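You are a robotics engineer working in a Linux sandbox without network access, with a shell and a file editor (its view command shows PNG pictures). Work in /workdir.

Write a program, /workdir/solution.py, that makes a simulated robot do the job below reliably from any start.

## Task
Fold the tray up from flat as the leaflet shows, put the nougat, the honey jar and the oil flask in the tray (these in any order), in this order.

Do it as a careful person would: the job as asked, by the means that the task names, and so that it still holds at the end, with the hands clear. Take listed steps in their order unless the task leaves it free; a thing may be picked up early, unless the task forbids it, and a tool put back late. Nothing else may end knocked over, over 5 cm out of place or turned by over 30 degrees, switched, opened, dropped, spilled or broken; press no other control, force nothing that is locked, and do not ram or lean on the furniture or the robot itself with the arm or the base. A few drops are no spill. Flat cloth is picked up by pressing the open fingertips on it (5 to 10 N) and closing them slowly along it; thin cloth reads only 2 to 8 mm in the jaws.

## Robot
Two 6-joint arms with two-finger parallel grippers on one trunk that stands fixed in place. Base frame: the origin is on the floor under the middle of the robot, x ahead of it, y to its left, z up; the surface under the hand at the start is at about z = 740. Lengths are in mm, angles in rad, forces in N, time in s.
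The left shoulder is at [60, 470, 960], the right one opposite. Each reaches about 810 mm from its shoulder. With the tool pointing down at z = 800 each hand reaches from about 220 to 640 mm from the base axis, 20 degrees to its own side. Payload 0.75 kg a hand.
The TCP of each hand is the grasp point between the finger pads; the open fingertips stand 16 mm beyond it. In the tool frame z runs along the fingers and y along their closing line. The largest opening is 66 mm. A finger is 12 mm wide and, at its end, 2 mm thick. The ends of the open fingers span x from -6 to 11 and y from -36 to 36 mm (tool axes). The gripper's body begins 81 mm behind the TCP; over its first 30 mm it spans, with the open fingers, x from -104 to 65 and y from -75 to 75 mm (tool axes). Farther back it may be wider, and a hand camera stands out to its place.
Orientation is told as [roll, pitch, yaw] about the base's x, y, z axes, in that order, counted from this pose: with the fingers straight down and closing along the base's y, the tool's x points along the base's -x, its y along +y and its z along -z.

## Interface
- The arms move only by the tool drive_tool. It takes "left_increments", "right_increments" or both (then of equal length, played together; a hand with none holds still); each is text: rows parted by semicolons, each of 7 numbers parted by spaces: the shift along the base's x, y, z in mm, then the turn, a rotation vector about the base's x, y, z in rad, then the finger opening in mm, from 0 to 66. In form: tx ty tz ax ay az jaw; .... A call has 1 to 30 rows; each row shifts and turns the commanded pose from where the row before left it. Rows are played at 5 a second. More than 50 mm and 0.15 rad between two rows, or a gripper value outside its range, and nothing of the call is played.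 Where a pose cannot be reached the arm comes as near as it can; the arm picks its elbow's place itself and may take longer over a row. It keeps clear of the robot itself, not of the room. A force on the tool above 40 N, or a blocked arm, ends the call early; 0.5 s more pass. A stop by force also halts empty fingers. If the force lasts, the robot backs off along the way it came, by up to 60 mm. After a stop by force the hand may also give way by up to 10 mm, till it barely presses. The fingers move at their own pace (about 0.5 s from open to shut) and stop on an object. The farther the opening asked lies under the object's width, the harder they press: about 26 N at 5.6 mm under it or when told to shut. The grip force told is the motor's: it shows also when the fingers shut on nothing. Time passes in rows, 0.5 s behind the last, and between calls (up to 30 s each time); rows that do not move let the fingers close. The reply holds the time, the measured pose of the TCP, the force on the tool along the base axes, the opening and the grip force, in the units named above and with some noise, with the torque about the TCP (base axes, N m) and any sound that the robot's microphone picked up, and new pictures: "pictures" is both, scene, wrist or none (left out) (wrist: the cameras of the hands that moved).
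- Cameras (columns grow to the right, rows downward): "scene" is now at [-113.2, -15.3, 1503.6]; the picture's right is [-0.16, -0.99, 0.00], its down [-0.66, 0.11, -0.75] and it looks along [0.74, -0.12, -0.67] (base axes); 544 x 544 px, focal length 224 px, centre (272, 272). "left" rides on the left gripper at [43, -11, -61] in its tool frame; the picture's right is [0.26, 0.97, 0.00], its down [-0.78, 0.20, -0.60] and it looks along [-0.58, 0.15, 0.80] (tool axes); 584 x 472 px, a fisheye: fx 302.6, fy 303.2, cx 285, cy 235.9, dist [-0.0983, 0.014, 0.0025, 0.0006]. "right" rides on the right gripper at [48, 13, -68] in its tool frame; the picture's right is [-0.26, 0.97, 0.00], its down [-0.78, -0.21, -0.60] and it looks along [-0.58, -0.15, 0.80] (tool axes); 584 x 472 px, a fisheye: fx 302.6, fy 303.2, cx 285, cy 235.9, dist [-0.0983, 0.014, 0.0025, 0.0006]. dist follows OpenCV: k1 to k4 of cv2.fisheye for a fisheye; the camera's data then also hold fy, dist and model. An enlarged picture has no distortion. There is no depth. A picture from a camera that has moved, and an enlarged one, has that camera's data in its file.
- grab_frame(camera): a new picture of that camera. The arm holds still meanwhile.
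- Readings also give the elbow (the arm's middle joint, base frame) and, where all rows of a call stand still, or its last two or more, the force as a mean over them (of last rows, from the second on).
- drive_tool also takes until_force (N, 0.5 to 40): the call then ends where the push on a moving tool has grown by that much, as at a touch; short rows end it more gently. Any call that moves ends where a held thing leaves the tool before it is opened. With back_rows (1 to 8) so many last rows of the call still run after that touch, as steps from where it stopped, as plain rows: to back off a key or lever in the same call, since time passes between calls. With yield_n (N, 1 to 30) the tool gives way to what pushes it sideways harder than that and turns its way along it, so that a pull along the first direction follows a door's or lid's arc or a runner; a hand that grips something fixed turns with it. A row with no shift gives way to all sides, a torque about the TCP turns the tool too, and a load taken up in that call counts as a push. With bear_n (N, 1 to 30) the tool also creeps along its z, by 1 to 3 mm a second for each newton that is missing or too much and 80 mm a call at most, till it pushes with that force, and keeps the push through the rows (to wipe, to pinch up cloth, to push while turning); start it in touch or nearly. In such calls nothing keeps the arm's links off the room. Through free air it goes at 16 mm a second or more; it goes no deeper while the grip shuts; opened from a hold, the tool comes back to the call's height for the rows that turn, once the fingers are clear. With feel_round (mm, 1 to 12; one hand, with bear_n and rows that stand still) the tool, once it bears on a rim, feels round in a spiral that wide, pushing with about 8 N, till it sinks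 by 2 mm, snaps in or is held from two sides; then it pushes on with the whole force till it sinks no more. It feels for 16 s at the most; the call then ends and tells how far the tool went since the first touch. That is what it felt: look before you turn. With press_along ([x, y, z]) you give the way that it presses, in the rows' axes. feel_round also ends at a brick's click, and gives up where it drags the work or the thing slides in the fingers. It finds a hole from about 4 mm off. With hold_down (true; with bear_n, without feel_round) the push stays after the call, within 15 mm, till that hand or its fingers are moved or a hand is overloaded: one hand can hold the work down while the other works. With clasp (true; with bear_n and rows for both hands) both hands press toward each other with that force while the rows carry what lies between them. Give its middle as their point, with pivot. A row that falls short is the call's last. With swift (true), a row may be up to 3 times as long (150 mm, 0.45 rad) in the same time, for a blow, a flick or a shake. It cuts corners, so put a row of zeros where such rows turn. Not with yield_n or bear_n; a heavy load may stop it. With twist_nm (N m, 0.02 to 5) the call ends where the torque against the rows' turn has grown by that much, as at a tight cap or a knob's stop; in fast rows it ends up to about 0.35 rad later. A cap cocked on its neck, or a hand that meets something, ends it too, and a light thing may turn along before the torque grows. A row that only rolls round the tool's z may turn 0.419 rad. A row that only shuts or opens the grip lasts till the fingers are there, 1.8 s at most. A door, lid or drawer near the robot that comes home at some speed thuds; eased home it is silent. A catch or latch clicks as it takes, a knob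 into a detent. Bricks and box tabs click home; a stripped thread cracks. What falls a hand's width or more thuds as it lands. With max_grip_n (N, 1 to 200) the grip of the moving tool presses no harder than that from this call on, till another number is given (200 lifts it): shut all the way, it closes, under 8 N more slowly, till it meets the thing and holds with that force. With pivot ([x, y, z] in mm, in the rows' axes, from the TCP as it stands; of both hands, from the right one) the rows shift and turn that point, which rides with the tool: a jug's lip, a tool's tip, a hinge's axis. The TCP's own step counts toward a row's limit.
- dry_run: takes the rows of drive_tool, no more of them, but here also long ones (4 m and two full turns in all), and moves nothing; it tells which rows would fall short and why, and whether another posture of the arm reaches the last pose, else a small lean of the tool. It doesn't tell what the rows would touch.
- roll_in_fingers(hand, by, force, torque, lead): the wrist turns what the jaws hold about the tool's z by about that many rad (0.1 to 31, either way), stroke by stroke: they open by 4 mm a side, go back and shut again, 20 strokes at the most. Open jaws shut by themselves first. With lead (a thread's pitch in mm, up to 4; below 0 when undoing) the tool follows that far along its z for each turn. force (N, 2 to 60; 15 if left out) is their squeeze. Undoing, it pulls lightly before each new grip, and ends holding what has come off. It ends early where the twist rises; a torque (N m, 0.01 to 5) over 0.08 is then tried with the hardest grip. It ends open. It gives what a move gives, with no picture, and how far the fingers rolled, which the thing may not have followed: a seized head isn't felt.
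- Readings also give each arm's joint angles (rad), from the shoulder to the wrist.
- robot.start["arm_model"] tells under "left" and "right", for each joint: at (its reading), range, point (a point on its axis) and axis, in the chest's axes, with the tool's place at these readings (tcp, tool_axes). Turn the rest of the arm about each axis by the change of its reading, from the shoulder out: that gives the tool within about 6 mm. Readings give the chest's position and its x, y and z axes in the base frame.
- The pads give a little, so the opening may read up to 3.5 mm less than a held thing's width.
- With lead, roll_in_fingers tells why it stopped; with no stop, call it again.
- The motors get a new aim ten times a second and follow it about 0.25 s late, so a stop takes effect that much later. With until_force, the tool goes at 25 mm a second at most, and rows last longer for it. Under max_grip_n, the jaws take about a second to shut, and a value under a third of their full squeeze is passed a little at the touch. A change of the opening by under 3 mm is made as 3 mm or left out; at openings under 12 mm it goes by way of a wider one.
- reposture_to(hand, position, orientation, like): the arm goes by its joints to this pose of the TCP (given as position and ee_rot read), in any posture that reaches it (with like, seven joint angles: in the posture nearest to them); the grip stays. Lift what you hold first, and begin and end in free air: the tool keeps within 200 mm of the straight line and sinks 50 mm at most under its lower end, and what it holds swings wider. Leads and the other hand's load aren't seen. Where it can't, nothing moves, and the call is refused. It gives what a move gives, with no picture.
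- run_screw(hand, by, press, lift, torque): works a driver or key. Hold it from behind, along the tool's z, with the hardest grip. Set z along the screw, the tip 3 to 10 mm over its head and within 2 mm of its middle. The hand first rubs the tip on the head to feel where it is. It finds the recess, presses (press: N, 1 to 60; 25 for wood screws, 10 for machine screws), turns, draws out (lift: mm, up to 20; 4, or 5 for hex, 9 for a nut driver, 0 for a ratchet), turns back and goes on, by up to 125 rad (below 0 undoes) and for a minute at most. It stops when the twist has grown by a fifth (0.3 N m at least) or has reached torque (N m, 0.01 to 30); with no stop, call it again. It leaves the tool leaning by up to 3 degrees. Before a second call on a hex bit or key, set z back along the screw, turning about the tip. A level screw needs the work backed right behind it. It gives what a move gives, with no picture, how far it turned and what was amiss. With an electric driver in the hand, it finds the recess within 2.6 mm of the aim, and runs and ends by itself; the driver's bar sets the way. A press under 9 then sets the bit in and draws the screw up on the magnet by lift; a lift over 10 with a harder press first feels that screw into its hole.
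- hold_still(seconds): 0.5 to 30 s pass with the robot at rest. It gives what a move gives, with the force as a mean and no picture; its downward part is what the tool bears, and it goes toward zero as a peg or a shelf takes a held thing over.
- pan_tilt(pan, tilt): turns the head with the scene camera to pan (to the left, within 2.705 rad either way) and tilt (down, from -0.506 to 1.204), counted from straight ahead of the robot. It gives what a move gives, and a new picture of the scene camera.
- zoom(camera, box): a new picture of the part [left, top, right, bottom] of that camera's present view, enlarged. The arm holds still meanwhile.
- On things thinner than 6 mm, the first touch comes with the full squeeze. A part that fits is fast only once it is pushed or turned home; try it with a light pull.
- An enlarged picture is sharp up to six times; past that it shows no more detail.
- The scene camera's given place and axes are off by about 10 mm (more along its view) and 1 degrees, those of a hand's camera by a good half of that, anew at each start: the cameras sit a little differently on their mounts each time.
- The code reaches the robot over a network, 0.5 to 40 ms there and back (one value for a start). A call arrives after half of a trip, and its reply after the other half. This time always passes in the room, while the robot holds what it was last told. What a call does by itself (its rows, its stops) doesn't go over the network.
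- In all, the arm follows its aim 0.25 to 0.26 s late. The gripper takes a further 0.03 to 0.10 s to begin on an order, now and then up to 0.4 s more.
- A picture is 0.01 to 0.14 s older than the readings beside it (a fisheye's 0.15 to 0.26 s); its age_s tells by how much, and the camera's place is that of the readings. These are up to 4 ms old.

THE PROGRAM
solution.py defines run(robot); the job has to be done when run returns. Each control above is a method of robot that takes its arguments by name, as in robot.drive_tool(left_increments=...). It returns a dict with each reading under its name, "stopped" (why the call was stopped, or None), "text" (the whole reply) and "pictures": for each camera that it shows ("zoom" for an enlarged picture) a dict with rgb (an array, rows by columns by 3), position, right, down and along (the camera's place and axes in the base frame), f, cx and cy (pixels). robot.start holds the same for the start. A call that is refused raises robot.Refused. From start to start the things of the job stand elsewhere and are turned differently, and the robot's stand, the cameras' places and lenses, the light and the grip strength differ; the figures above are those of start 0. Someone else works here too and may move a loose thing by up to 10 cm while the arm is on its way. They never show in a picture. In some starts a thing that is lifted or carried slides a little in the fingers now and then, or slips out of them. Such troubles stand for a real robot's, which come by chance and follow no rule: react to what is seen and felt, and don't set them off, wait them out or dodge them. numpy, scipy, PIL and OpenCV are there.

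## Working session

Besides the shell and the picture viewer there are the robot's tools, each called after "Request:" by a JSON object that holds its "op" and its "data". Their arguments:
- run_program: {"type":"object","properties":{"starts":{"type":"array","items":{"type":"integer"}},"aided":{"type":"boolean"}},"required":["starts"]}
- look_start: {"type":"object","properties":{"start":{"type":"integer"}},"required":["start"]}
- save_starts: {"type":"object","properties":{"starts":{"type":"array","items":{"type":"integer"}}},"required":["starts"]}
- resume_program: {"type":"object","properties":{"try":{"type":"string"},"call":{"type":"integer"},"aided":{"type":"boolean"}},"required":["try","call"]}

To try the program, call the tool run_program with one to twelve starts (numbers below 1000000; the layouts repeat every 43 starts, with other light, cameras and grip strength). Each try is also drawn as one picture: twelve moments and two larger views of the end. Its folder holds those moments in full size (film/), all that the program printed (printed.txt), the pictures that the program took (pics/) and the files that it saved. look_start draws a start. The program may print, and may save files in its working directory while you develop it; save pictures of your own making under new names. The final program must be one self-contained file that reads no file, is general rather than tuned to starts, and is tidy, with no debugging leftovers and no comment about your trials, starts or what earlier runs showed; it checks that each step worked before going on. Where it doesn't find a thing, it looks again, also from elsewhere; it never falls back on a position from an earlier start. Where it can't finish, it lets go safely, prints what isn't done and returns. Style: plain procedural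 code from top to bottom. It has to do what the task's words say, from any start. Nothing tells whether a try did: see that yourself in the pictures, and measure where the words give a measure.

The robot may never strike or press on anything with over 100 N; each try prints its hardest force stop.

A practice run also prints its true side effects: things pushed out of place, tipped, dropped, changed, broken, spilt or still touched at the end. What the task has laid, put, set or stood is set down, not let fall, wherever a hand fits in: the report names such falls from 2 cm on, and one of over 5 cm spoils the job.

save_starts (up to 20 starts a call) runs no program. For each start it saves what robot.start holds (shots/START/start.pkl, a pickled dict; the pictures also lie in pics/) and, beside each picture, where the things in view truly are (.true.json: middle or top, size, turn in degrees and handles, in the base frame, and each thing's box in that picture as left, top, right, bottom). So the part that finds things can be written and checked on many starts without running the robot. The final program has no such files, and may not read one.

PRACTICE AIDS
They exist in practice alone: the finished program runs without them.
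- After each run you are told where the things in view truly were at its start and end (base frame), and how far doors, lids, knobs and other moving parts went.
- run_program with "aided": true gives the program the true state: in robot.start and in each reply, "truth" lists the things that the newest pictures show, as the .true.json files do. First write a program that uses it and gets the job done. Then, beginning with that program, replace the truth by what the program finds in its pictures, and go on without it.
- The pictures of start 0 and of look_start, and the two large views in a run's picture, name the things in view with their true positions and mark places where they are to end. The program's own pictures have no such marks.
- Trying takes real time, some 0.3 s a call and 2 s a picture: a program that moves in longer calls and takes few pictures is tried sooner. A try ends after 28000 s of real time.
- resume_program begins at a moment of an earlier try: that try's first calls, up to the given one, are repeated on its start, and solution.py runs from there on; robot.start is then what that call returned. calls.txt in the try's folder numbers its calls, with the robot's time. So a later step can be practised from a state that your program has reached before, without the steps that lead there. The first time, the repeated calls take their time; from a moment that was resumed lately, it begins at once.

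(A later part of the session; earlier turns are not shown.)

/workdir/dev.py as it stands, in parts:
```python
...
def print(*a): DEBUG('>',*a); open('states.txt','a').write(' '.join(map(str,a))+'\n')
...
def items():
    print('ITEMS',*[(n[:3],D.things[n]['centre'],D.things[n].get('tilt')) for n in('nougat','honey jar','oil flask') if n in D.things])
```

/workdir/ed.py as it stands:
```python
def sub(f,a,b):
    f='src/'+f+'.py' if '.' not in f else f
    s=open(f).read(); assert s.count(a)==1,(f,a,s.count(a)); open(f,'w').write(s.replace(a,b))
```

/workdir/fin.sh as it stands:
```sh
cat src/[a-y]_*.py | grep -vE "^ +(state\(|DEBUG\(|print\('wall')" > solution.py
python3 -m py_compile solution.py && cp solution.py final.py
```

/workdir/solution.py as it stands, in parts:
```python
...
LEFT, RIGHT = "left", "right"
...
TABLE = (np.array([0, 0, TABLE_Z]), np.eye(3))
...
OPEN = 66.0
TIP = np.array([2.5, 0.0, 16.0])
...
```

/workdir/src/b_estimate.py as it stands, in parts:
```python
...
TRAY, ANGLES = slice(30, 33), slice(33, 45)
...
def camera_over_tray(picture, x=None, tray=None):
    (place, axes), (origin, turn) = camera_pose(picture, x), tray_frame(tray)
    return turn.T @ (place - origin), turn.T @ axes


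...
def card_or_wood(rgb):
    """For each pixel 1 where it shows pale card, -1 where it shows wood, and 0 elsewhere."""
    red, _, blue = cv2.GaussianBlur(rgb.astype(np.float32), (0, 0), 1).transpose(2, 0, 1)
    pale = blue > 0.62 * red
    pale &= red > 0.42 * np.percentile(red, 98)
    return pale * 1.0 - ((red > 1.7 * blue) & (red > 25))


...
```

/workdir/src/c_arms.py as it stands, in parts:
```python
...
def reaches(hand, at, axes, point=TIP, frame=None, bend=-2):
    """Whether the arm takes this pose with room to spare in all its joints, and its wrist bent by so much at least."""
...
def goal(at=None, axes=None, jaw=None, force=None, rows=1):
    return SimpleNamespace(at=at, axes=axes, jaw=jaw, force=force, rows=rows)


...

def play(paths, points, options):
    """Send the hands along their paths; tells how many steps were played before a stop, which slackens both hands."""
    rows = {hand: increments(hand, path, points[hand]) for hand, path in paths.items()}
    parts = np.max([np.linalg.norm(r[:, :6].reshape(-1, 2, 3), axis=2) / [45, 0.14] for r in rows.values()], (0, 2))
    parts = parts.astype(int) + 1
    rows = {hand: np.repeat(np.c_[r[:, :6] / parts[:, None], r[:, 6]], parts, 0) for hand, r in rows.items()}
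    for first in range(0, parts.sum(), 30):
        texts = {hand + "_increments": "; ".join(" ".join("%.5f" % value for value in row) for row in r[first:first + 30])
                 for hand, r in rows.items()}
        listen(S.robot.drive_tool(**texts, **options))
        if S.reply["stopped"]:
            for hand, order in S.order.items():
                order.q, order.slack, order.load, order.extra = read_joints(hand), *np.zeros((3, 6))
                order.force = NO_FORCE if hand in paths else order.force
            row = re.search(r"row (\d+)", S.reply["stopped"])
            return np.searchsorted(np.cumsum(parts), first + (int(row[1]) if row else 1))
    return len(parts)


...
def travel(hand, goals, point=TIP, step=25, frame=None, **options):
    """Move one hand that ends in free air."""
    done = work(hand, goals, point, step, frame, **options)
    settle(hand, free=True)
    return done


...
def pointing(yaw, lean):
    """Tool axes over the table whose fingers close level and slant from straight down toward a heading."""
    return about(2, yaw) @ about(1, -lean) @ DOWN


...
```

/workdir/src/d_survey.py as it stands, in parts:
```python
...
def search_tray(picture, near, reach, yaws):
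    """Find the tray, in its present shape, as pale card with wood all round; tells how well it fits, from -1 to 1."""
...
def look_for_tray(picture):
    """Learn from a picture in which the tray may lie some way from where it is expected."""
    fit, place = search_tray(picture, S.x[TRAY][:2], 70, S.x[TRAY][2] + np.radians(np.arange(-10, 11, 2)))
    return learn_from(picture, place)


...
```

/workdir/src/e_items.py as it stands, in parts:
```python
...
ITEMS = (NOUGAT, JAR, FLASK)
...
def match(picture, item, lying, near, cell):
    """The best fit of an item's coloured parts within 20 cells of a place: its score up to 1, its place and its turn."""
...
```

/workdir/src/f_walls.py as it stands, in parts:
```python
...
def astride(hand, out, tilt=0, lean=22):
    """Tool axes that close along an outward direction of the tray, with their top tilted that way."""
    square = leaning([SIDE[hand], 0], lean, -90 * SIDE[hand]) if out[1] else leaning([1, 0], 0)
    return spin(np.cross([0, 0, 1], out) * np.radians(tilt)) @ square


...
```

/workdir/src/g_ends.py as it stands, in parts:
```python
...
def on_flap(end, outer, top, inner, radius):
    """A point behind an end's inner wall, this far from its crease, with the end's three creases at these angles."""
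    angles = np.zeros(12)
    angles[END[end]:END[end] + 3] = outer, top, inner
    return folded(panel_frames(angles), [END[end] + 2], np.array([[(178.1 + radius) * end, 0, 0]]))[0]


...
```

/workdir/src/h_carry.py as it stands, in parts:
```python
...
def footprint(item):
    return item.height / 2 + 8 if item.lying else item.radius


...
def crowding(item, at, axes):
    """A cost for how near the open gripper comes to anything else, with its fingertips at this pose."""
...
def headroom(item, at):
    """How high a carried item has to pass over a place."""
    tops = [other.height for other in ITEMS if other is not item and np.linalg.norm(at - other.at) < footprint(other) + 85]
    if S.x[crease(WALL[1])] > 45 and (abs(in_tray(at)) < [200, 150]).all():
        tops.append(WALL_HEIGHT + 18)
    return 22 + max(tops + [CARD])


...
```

```bash
cd /workdir && cat > tmp/moved.py <<'EOF'
import glob,re,pickle,numpy as np
for run in sorted(glob.glob('runs/0[5-7]*')):
    try: L=open(run+'/log.txt').read().split('\n')
    except: continue
    last={}; 
    for l in L:
        m=re.match(r"(\d+) spot (nougat|honey jar|oil flask) (scene|left|right) (.*)",l)
        if m:
            a=re.search(r"'at': \[([^\]]*)\]",m[4]) or re.search(r"\[([^\]]*)\]",m[4])
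            sc=float(re.search(r"[\d.]+",m[4])[0])
            if not a or sc<0.3: continue
            try: p=np.array([float(x) for x in a[1].replace(',',' ').split()])
            except: continue
            if len(p)!=2: continue
            if m[2] in last and last[m[2]] is not None and np.linalg.norm(p-last[m[2]])>22: print(run,m[1],m[2],m[3],last[m[2]],p,sc)
            last[m[2]]=p
        m=re.match(r"(\d+) plan (nougat|honey jar|oil flask) name",l)
        if m: last[m[2]]=None
        if 'left the tool' in l and 'right hand' in l or 'left the tool' in l and 'left hand' in l: pass
    S=[l for l in L if ' search ' in l]
    P=[np.array([float(x) for x in re.search(r"\[([^\]]*)\]",l)[1].split()]) for l in S]
    for a,b,l in zip(P[:3],P[1:4],S[1:4]):
        if np.linalg.norm(a[1:3]-b[1:3])>25: print(run,'tray',a,b,l[:20])
EOF
python3 tmp/moved.py | head -50; grep -l "set False" runs/*/states.txt
```

```text
runs/060_start11 tray [  0.9 536.    8.    1.4] [  0.7 508.   -4.    1.4] 5 search left [  0.7
runs/060_start11 tray [  0.7 508.   -4.    1.4] [  0.6 524.   44.    1.4] 9 search right [  0.
runs/060_start3 tray [  0.5 268.  -68.    1.4] [  0.4 240.  -44.    1.3] 5 search left [  0.4
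runs/060_start3 tray [  0.4 240.  -44.    1.3] [  0.4 256.  -68.    1.4] 9 search right [  0.
runs/060_start8 tray [  0.6 280.   -8.    1.8] [  0.5 276.  -36.    1.9] 5 search left [  0.5
runs/061_start11 tray [  0.9 536.    8.    1.4] [  0.7 508.   -4.    1.4] 5 search left [  0.7
runs/061_start11 tray [  0.7 508.   -4.    1.4] [  0.6 524.   44.    1.4] 9 search right [  0.
runs/061_start11 tray [  0.6 524.   44.    1.4] [  1.  504.   12.    1.4] 28 search scene [  1
runs/061_start3 tray [  0.5 268.  -68.    1.4] [  0.4 240.  -44.    1.3] 5 search left [  0.4
runs/061_start3 tray [  0.4 240.  -44.    1.3] [  0.4 256.  -68.    1.4] 9 search right [  0.
runs/067_start0 tray [  0.9 384.  -80.    1.6] [  0.7 376.  -56.    1.6] 5 search left [  0.7
runs/067_start1 tray [  0.6 424.  -96.    2. ] [  0.5 400.  -28.    2. ] 9 search right [  0.
runs/067_start1 tray [  0.5 400.  -28.    2. ] [  0.9 428.  -88.    2. ] 28 search scene [  0
runs/067_start11 tray [  0.9 536.    8.    1.4] [  0.7 508.   -8.    1.4] 5 search left [  0.7
runs/067_start11 tray [  0.7 508.   -8.    1.4] [  0.6 524.   44.    1.4] 9 search right [  0.
runs/067_start11 tray [  0.6 524.   44.    1.4] [  1.  504.   12.    1.4] 28 search scene [  1
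runs/067_start6 tray [  0.7 332.   16.    1.2] [  0.6 332.  -12.    1.2] 5 search left [  0.6
runs/067_start7 tray [  0.8 348.  -72.    2. ] [   0.5  360.  -136.     2. ] 5 search left [   0.
runs/067_start7 tray [   0.5  360.  -136.     2. ] [  0.6 340.  -88.    2.1] 9 search right [  0.
runs/070_start0 tray [  0.9 384.  -80.    1.6] [  0.7 376.  -56.    1.6] 5 search left [  0.7
runs/070_start11 tray [  0.9 536.    8.    1.4] [  0.7 508.   -4.    1.4] 5 search left [  0.7
runs/070_start11 tray [  0.7 508.   -4.    1.4] [  0.6 524.   44.    1.4] 9 search right [  0.
runs/070_start11 tray [  0.6 524.   44.    1.4] [  1.  504.   12.    1.4] 28 search scene [  1
runs/070_start6 tray [  0.7 332.   16.    1.2] [  0.6 332.  -12.    1.2] 5 search left [  0.6
runs/070_start8 tray [  0.6 280.   -8.    1.8] [  0.5 276.  -40.    1.9] 5 search left [  0.5
runs/070_start8 tray [  0.5 268.  -44.    1.9] [  0.6 268.  -16.    1.9] 28 search scene [  0
runs/070_start9 tray [  0.7 320.  -84.    1.9] [   0.6  336.  -104.     1.9] 5 search left [   0.
runs/073_start10 73 honey jar left [514. 292.] [568. 307.] 0.78
runs/073_start12 tray [  0.6 532.    8.    1.7] [  0.7 508.    0.    1.7] 9 search right [  0.
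runs/073_start12 tray [  0.7 508.    0.    1.7] [  1.  520.   24.    1.7] 28 search scene [  1
runs/073_start13 tray [  0.9 456.  -48.    1.5] [  0.7 476.  -20.    1.5] 5 search left [  0.7
runs/073_start13 tray [  0.7 484.  -20.    1.4] [  1.  464.  -44.    1.4] 28 search scene [  1
runs/073_start15 731 nougat left [556. 490.] [596. 530.] 0.62
runs/073_start15 tray [  0.7 472.  -20.    1.3] [  0.6 484.   12.    1.1] 9 search right [  0.
runs/073_start17 103 nougat left [568. 286.] [505. 292.] 0.73
runs/073_start18 tray [   0.6  368.  -112.     1.9] [  0.6 352.  -88.    1.9] 9 search right [  0.
runs/074_start14 696 nougat scene [588. 190.] [534. 142.] 0.6
runs/075_start21 tray [  0.7 448.  -28.    1.8] [  1.  456.   -4.    1.8] 28 search scene [  1
runs/075_start22 tray [  0.9 392.  -40.    1.7] [  0.6 380.  -68.    1.7] 5 search left [  0.6
runs/075_start22 tray [  0.6 380.  -68.    1.7] [  0.6 392.  -40.    1.6] 9 search right [  0.
runs/075_start23 tray [  0.9 464.   12.    1.9] [  0.7 480.   36.    1.8] 5 search left [  0.7
runs/075_start24 tray [  0.8 356.   88.    1.4] [  0.6 372.   64.    1.4] 5 search left [  0.6
runs/075_start25 tray [  0.9 436.  -44.    1.7] [  0.6 440.  -76.    1.8] 5 search left [  0.6
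runs/075_start26 106 nougat left [410. 440.] [361. 512.] 0.66
runs/076_start23 819 oil flask right [ 378. -196.] [ 390. -266.] 0.32
runs/076_start23 825 oil flask right [ 390. -266.] [ 380. -198.] 0.43
runs/076_start23 947 oil flask right [ 378. -198.] [ 391. -271.] 0.32
runs/076_start23 953 oil flask right [ 391. -271.] [ 380. -199.] 0.4
runs/076_start23 1170 oil flask right [ 378. -198.] [ 391. -269.] 0.31
runs/076_start23 1175 oil flask right [ 391. -269.] [ 380. -198.] 0.39
runs/075_start23/states.txt
runs/076_start23/states.txt
runs/077_start23/states.txt
```

```bash
cd /workdir && sh fin.sh && cat > tmp/lint.py <<'EOF'
import ast,re
src=open('solution.py').read(); tree=ast.parse(src)
loads={n.id for n in ast.walk(tree) if isinstance(n,ast.Name) and isinstance(n.ctx,ast.Load)}
for node in tree.body:
    names=[node.name] if isinstance(node,(ast.FunctionDef,ast.ClassDef)) else [n.id for n in ast.walk(node) if isinstance(n,ast.Name) and isinstance(n.ctx,ast.Store)]
    for n in names:
        if n not in loads: print('unused global',n)
for f in ast.walk(tree):
    if isinstance(f,ast.FunctionDef):
        st={n.id for n in ast.walk(f) if isinstance(n,ast.Name) and isinstance(n.ctx,ast.Store)}|{a.arg for a in f.args.args}
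        ld={n.id for n in ast.walk(f) if isinstance(n,ast.Name) and isinstance(n.ctx,ast.Load)}
        for n in st-ld-{'_'}: print('unused in',f.name,n)
import builtins
defined={n.id for n in ast.walk(tree) if isinstance(n,ast.Name) and isinstance(n.ctx,ast.Store)}|{n.name for n in ast.walk(tree) if isinstance(n,(ast.FunctionDef,ast.ClassDef))}|{n.arg for n in ast.walk(tree) if isinstance(n,ast.arg)}|{(a.asname or a.name) for n in ast.walk(tree) if isinstance(n,(ast.Import,ast.ImportFrom)) for a in n.names}|{n.name for n in ast.walk(tree) if isinstance(n,ast.ExceptHandler)}
print('undefined',loads-defined-set(dir(builtins)))
for i,l in enumerate(src.split('\n'),1):
    if len(l)>120: print(i,len(l),l)
EOF
python3 tmp/lint.py
```

```text
unused global run
unused in look_for_tray fit
unused in match score
undefined set()
333 127     """Update the estimate from the card's outline, perhaps found elsewhere; gives the panels of the edge points that agree."""
373 122     signs, (place, axes), angles, scores = card_or_wood(picture["rgb"]), camera_over_tray(picture), S.x[ANGLES].copy(), []
539 122         texts = {hand + "_increments": "; ".join(" ".join("%.5f" % value for value in row) for row in r[first:first + 30])
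552 125     """Play the hands' goals together, past a stop for card that leaves the jaws; tells whether nothing else stopped them."""
839 121     """The best fit of an item's coloured parts within 20 cells of a place: its score up to 1, its place and its turn."""
857 126     return SimpleNamespace(score=scores.max(), lying=lying, turn=turns[turn], at=near + cell * (np.array([row, column]) - 20))
884 125     bare = cv2.morphologyEx(cv2.medianBlur(bare, 5), cv2.MORPH_CLOSE, cv2.getStructuringElement(cv2.MORPH_ELLIPSE, (23, 23)))
989 121     """Tilt the nipping hands inward about their inner fingertips, which bends the card up; tells if it stayed nipped."""
1046 125         travel(LEFT, [goal(at[LEFT] + [0, 0, 8], jaw=OPEN, rows=2), goal(axes=astride(LEFT, out, 1.5 + nudge))], inner[LEFT])
1081 125     for angle in [a for a in (35, 50, 70, 90, 110, 122, 128, 134, 138, *range(140, 156, 2)) if first + 8 < a <= top] + [top]:
1140 123     """Sweep an ear round with the inner finger, far enough for it to spring back to square; tells if the finger got there.
1151 126     for u, inner, gap in ((122, 34, 60), (110, 34, 60), (98, 36, 54), (91, 37, 44), (85, 38, 36), (79, 41, 27), (79, 41, 27)):
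1217 123     travel(hand, [goal(on_flap(end, 88 * s, 11 * s, 11 * s, 36 + 30 * (1 - s))) for s in np.linspace(1, 0.35, 8)], tip, 12)
1426 128                 yield abs(u - item.slot) / 20 + abs(v) / 6 + max(0, 10 - gap) + crowding(item, at, pointing(yaw, lean)), at, yaw
1431 128     return all(abs(pose[3]) < 170 and reaches(hand, np.array(pose[:3]), pointing(*pose[3:]), TIP, TABLE, 0.2) for pose in poses)
1455 126                         plans.append(SimpleNamespace(hand=hand, grip=grip, yaw=yaw, lean=lean, place=place, last_yaw=last_yaw,
1456 121                                                      last_lean=last_lean, cost=cost + crowd + abs(last_yaw - yaw) / 180))
1545 123     tops = [other.height for other in ITEMS if other is not item and np.linalg.norm(at - other.at) < footprint(other) + 85]
1567 121     heights = (place[2] if item.lying else start[2]) + np.maximum.accumulate([headroom(item, at) for at in track[:, :2]])
```

```bash
cd /workdir && python3 - <<'EOF'
from ed import sub
B,C,D,E,F,G,H='src/b_estimate.py','src/c_arms.py','src/d_survey.py','src/e_items.py','src/f_walls.py','src/g_ends.py','src/h_carry.py'
sub(B,'''"""Update the estimate from the card's outline, perhaps found elsewhere; gives the panels of the edge points that agree."""''',
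 '''"""Update the estimate from the card's outline; gives the panels of the edge points that agree."""''')
sub(B,'''    signs, (place, axes), angles, scores = card_or_wood(picture["rgb"]), camera_over_tray(picture), S.x[ANGLES].copy(), []
''','''    signs, (place, axes) = card_or_wood(picture["rgb"]), camera_over_tray(picture)
    angles, scores = S.x[ANGLES].copy(), []
''')
sub(C,'''def play(paths, points, options):''','''def as_text(rows):
    return "; ".join(" ".join("%.5f" % value for value in row) for row in rows)


def play(paths, points, options):''')
sub(C,'''        texts = {hand + "_increments": "; ".join(" ".join("%.5f" % value for value in row) for row in r[first:first + 30])
                 for hand, r in rows.items()}
''','''        texts = {hand + "_increments": as_text(r[first:first + 30]) for hand, r in rows.items()}
''')
sub(C,'''"""Play the hands' goals together, past a stop for card that leaves the jaws; tells whether nothing else stopped them."""''',
 '''"""Play the hands' goals together, past a stop for card that leaves the jaws; tells if nothing else stopped them."""''')
sub(D,'''    fit, place = search_tray(picture, S.x[TRAY][:2], 70,''','''    _, place = search_tray(picture, S.x[TRAY][:2], 70,''')
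sub(E,'''"""The best fit of an item's coloured parts within 20 cells of a place: its score up to 1, its place and its turn."""''',
 '''"""The best fit of an item's coloured parts within 20 cells of a place: its score up to 1, place and turn."""''')
sub(E,'''    return SimpleNamespace(score=scores.max(), lying=lying, turn=turns[turn], at=near + cell * (np.array([row, column]) - 20))
''','''    return SimpleNamespace(score=scores.max(), lying=lying, turn=turns[turn],
                           at=near + cell * (np.array([row, column]) - 20))
''')
sub(E,'''    bare = cv2.morphologyEx(cv2.medianBlur(bare, 5), cv2.MORPH_CLOSE, cv2.getStructuringElement(cv2.MORPH_ELLIPSE, (23, 23)))
''','''    disc = cv2.getStructuringElement(cv2.MORPH_ELLIPSE, (23, 23))
    bare = cv2.morphologyEx(cv2.medianBlur(bare, 5), cv2.MORPH_CLOSE, disc)
''')
sub(F,'''"""Tilt the nipping hands inward about their inner fingertips, which bends the card up; tells if it stayed nipped."""''',
 '''"""Tilt the nipping hands inward about their inner fingertips to bend the card up; tells if it stayed nipped."""''')
sub(F,'''        travel(LEFT, [goal(at[LEFT] + [0, 0, 8], jaw=OPEN, rows=2), goal(axes=astride(LEFT, out, 1.5 + nudge))], inner[LEFT])
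''','''        travel(LEFT, [goal(at[LEFT] + [0, 0, 8], jaw=OPEN, rows=2), goal(axes=astride(LEFT, out, 1.5 + nudge))],
               inner[LEFT])
''')
sub(F,'''    for angle in [a for a in (35, 50, 70, 90, 110, 122, 128, 134, 138, *range(140, 156, 2)) if first + 8 < a <= top] + [top]:
''','''    stages = (35, 50, 70, 90, 110, 122, 128, 134, 138, *range(140, 156, 2))
    for angle in [stage for stage in stages if first + 8 < stage <= top] + [top]:
''')
sub(G,'''"""Sweep an ear round with the inner finger, far enough for it to spring back to square; tells if the finger got there.''',
 '''"""Sweep an ear round with the inner finger, far enough for it to spring back to square; tells if it got there.''')
sub(G,'''    for u, inner, gap in ((122, 34, 60), (110, 34, 60), (98, 36, 54), (91, 37, 44), (85, 38, 36), (79, 41, 27), (79, 41, 27)):
''','''    for u, inner, gap in ((122, 34, 60), (110, 34, 60), (98, 36, 54), (91, 37, 44), (85, 38, 36), (79, 41, 27),
                          (79, 41, 27)):
''')
sub(G,'''    travel(hand, [goal(on_flap(end, 88 * s, 11 * s, 11 * s, 36 + 30 * (1 - s))) for s in np.linspace(1, 0.35, 8)], tip, 12)
''','''    shares = np.linspace(1, 0.35, 8)
    travel(hand, [goal(on_flap(end, 88 * s, 11 * s, 11 * s, 36 + 30 * (1 - s))) for s in shares], tip, 12)
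''')
sub(H,'''                yield abs(u - item.slot) / 20 + abs(v) / 6 + max(0, 10 - gap) + crowding(item, at, pointing(yaw, lean)), at, yaw
''','''                cost = abs(u - item.slot) / 20 + abs(v) / 6 + max(0, 10 - gap)
                yield cost + crowding(item, at, pointing(yaw, lean)), at, yaw
''')
sub(H,'''    return all(abs(pose[3]) < 170 and reaches(hand, np.array(pose[:3]), pointing(*pose[3:]), TIP, TABLE, 0.2) for pose in poses)
''','''    return all(abs(yaw) < 170 and reaches(hand, np.array(at), pointing(yaw, lean), TIP, TABLE, 0.2)
               for *at, yaw, lean in poses)
''')
sub(H,'''                        plans.append(SimpleNamespace(hand=hand, grip=grip, yaw=yaw, lean=lean, place=place, last_yaw=last_yaw,
                                                     last_lean=last_lean, cost=cost + crowd + abs(last_yaw - yaw) / 180))
''','''                        plans.append(SimpleNamespace(hand=hand, grip=grip, yaw=yaw, lean=lean, place=place,
                                                     last_yaw=last_yaw, last_lean=last_lean,
                                                     cost=cost + crowd + abs(last_yaw - yaw) / 180))
''')
sub(H,'''    tops = [other.height for other in ITEMS if other is not item and np.linalg.norm(at - other.at) < footprint(other) + 85]
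''','''    tops = [other.height for other in ITEMS
            if other is not item and np.linalg.norm(at - other.at) < footprint(other) + 85]
''')
sub(H,'''    heights = (place[2] if item.lying else start[2]) + np.maximum.accumulate([headroom(item, at) for at in track[:, :2]])
''','''    heights = np.maximum.accumulate([headroom(item, at) for at in track[:, :2]]) + (place if item.lying else start)[2]
''')
EOF
sh fin.sh && python3 tmp/lint.py; grep -nE "state\(|DEBUG|truth|open\(|pickle|trial|start [0-9]" solution.py
```

```text
unused global run
unused in match score
undefined set()
```

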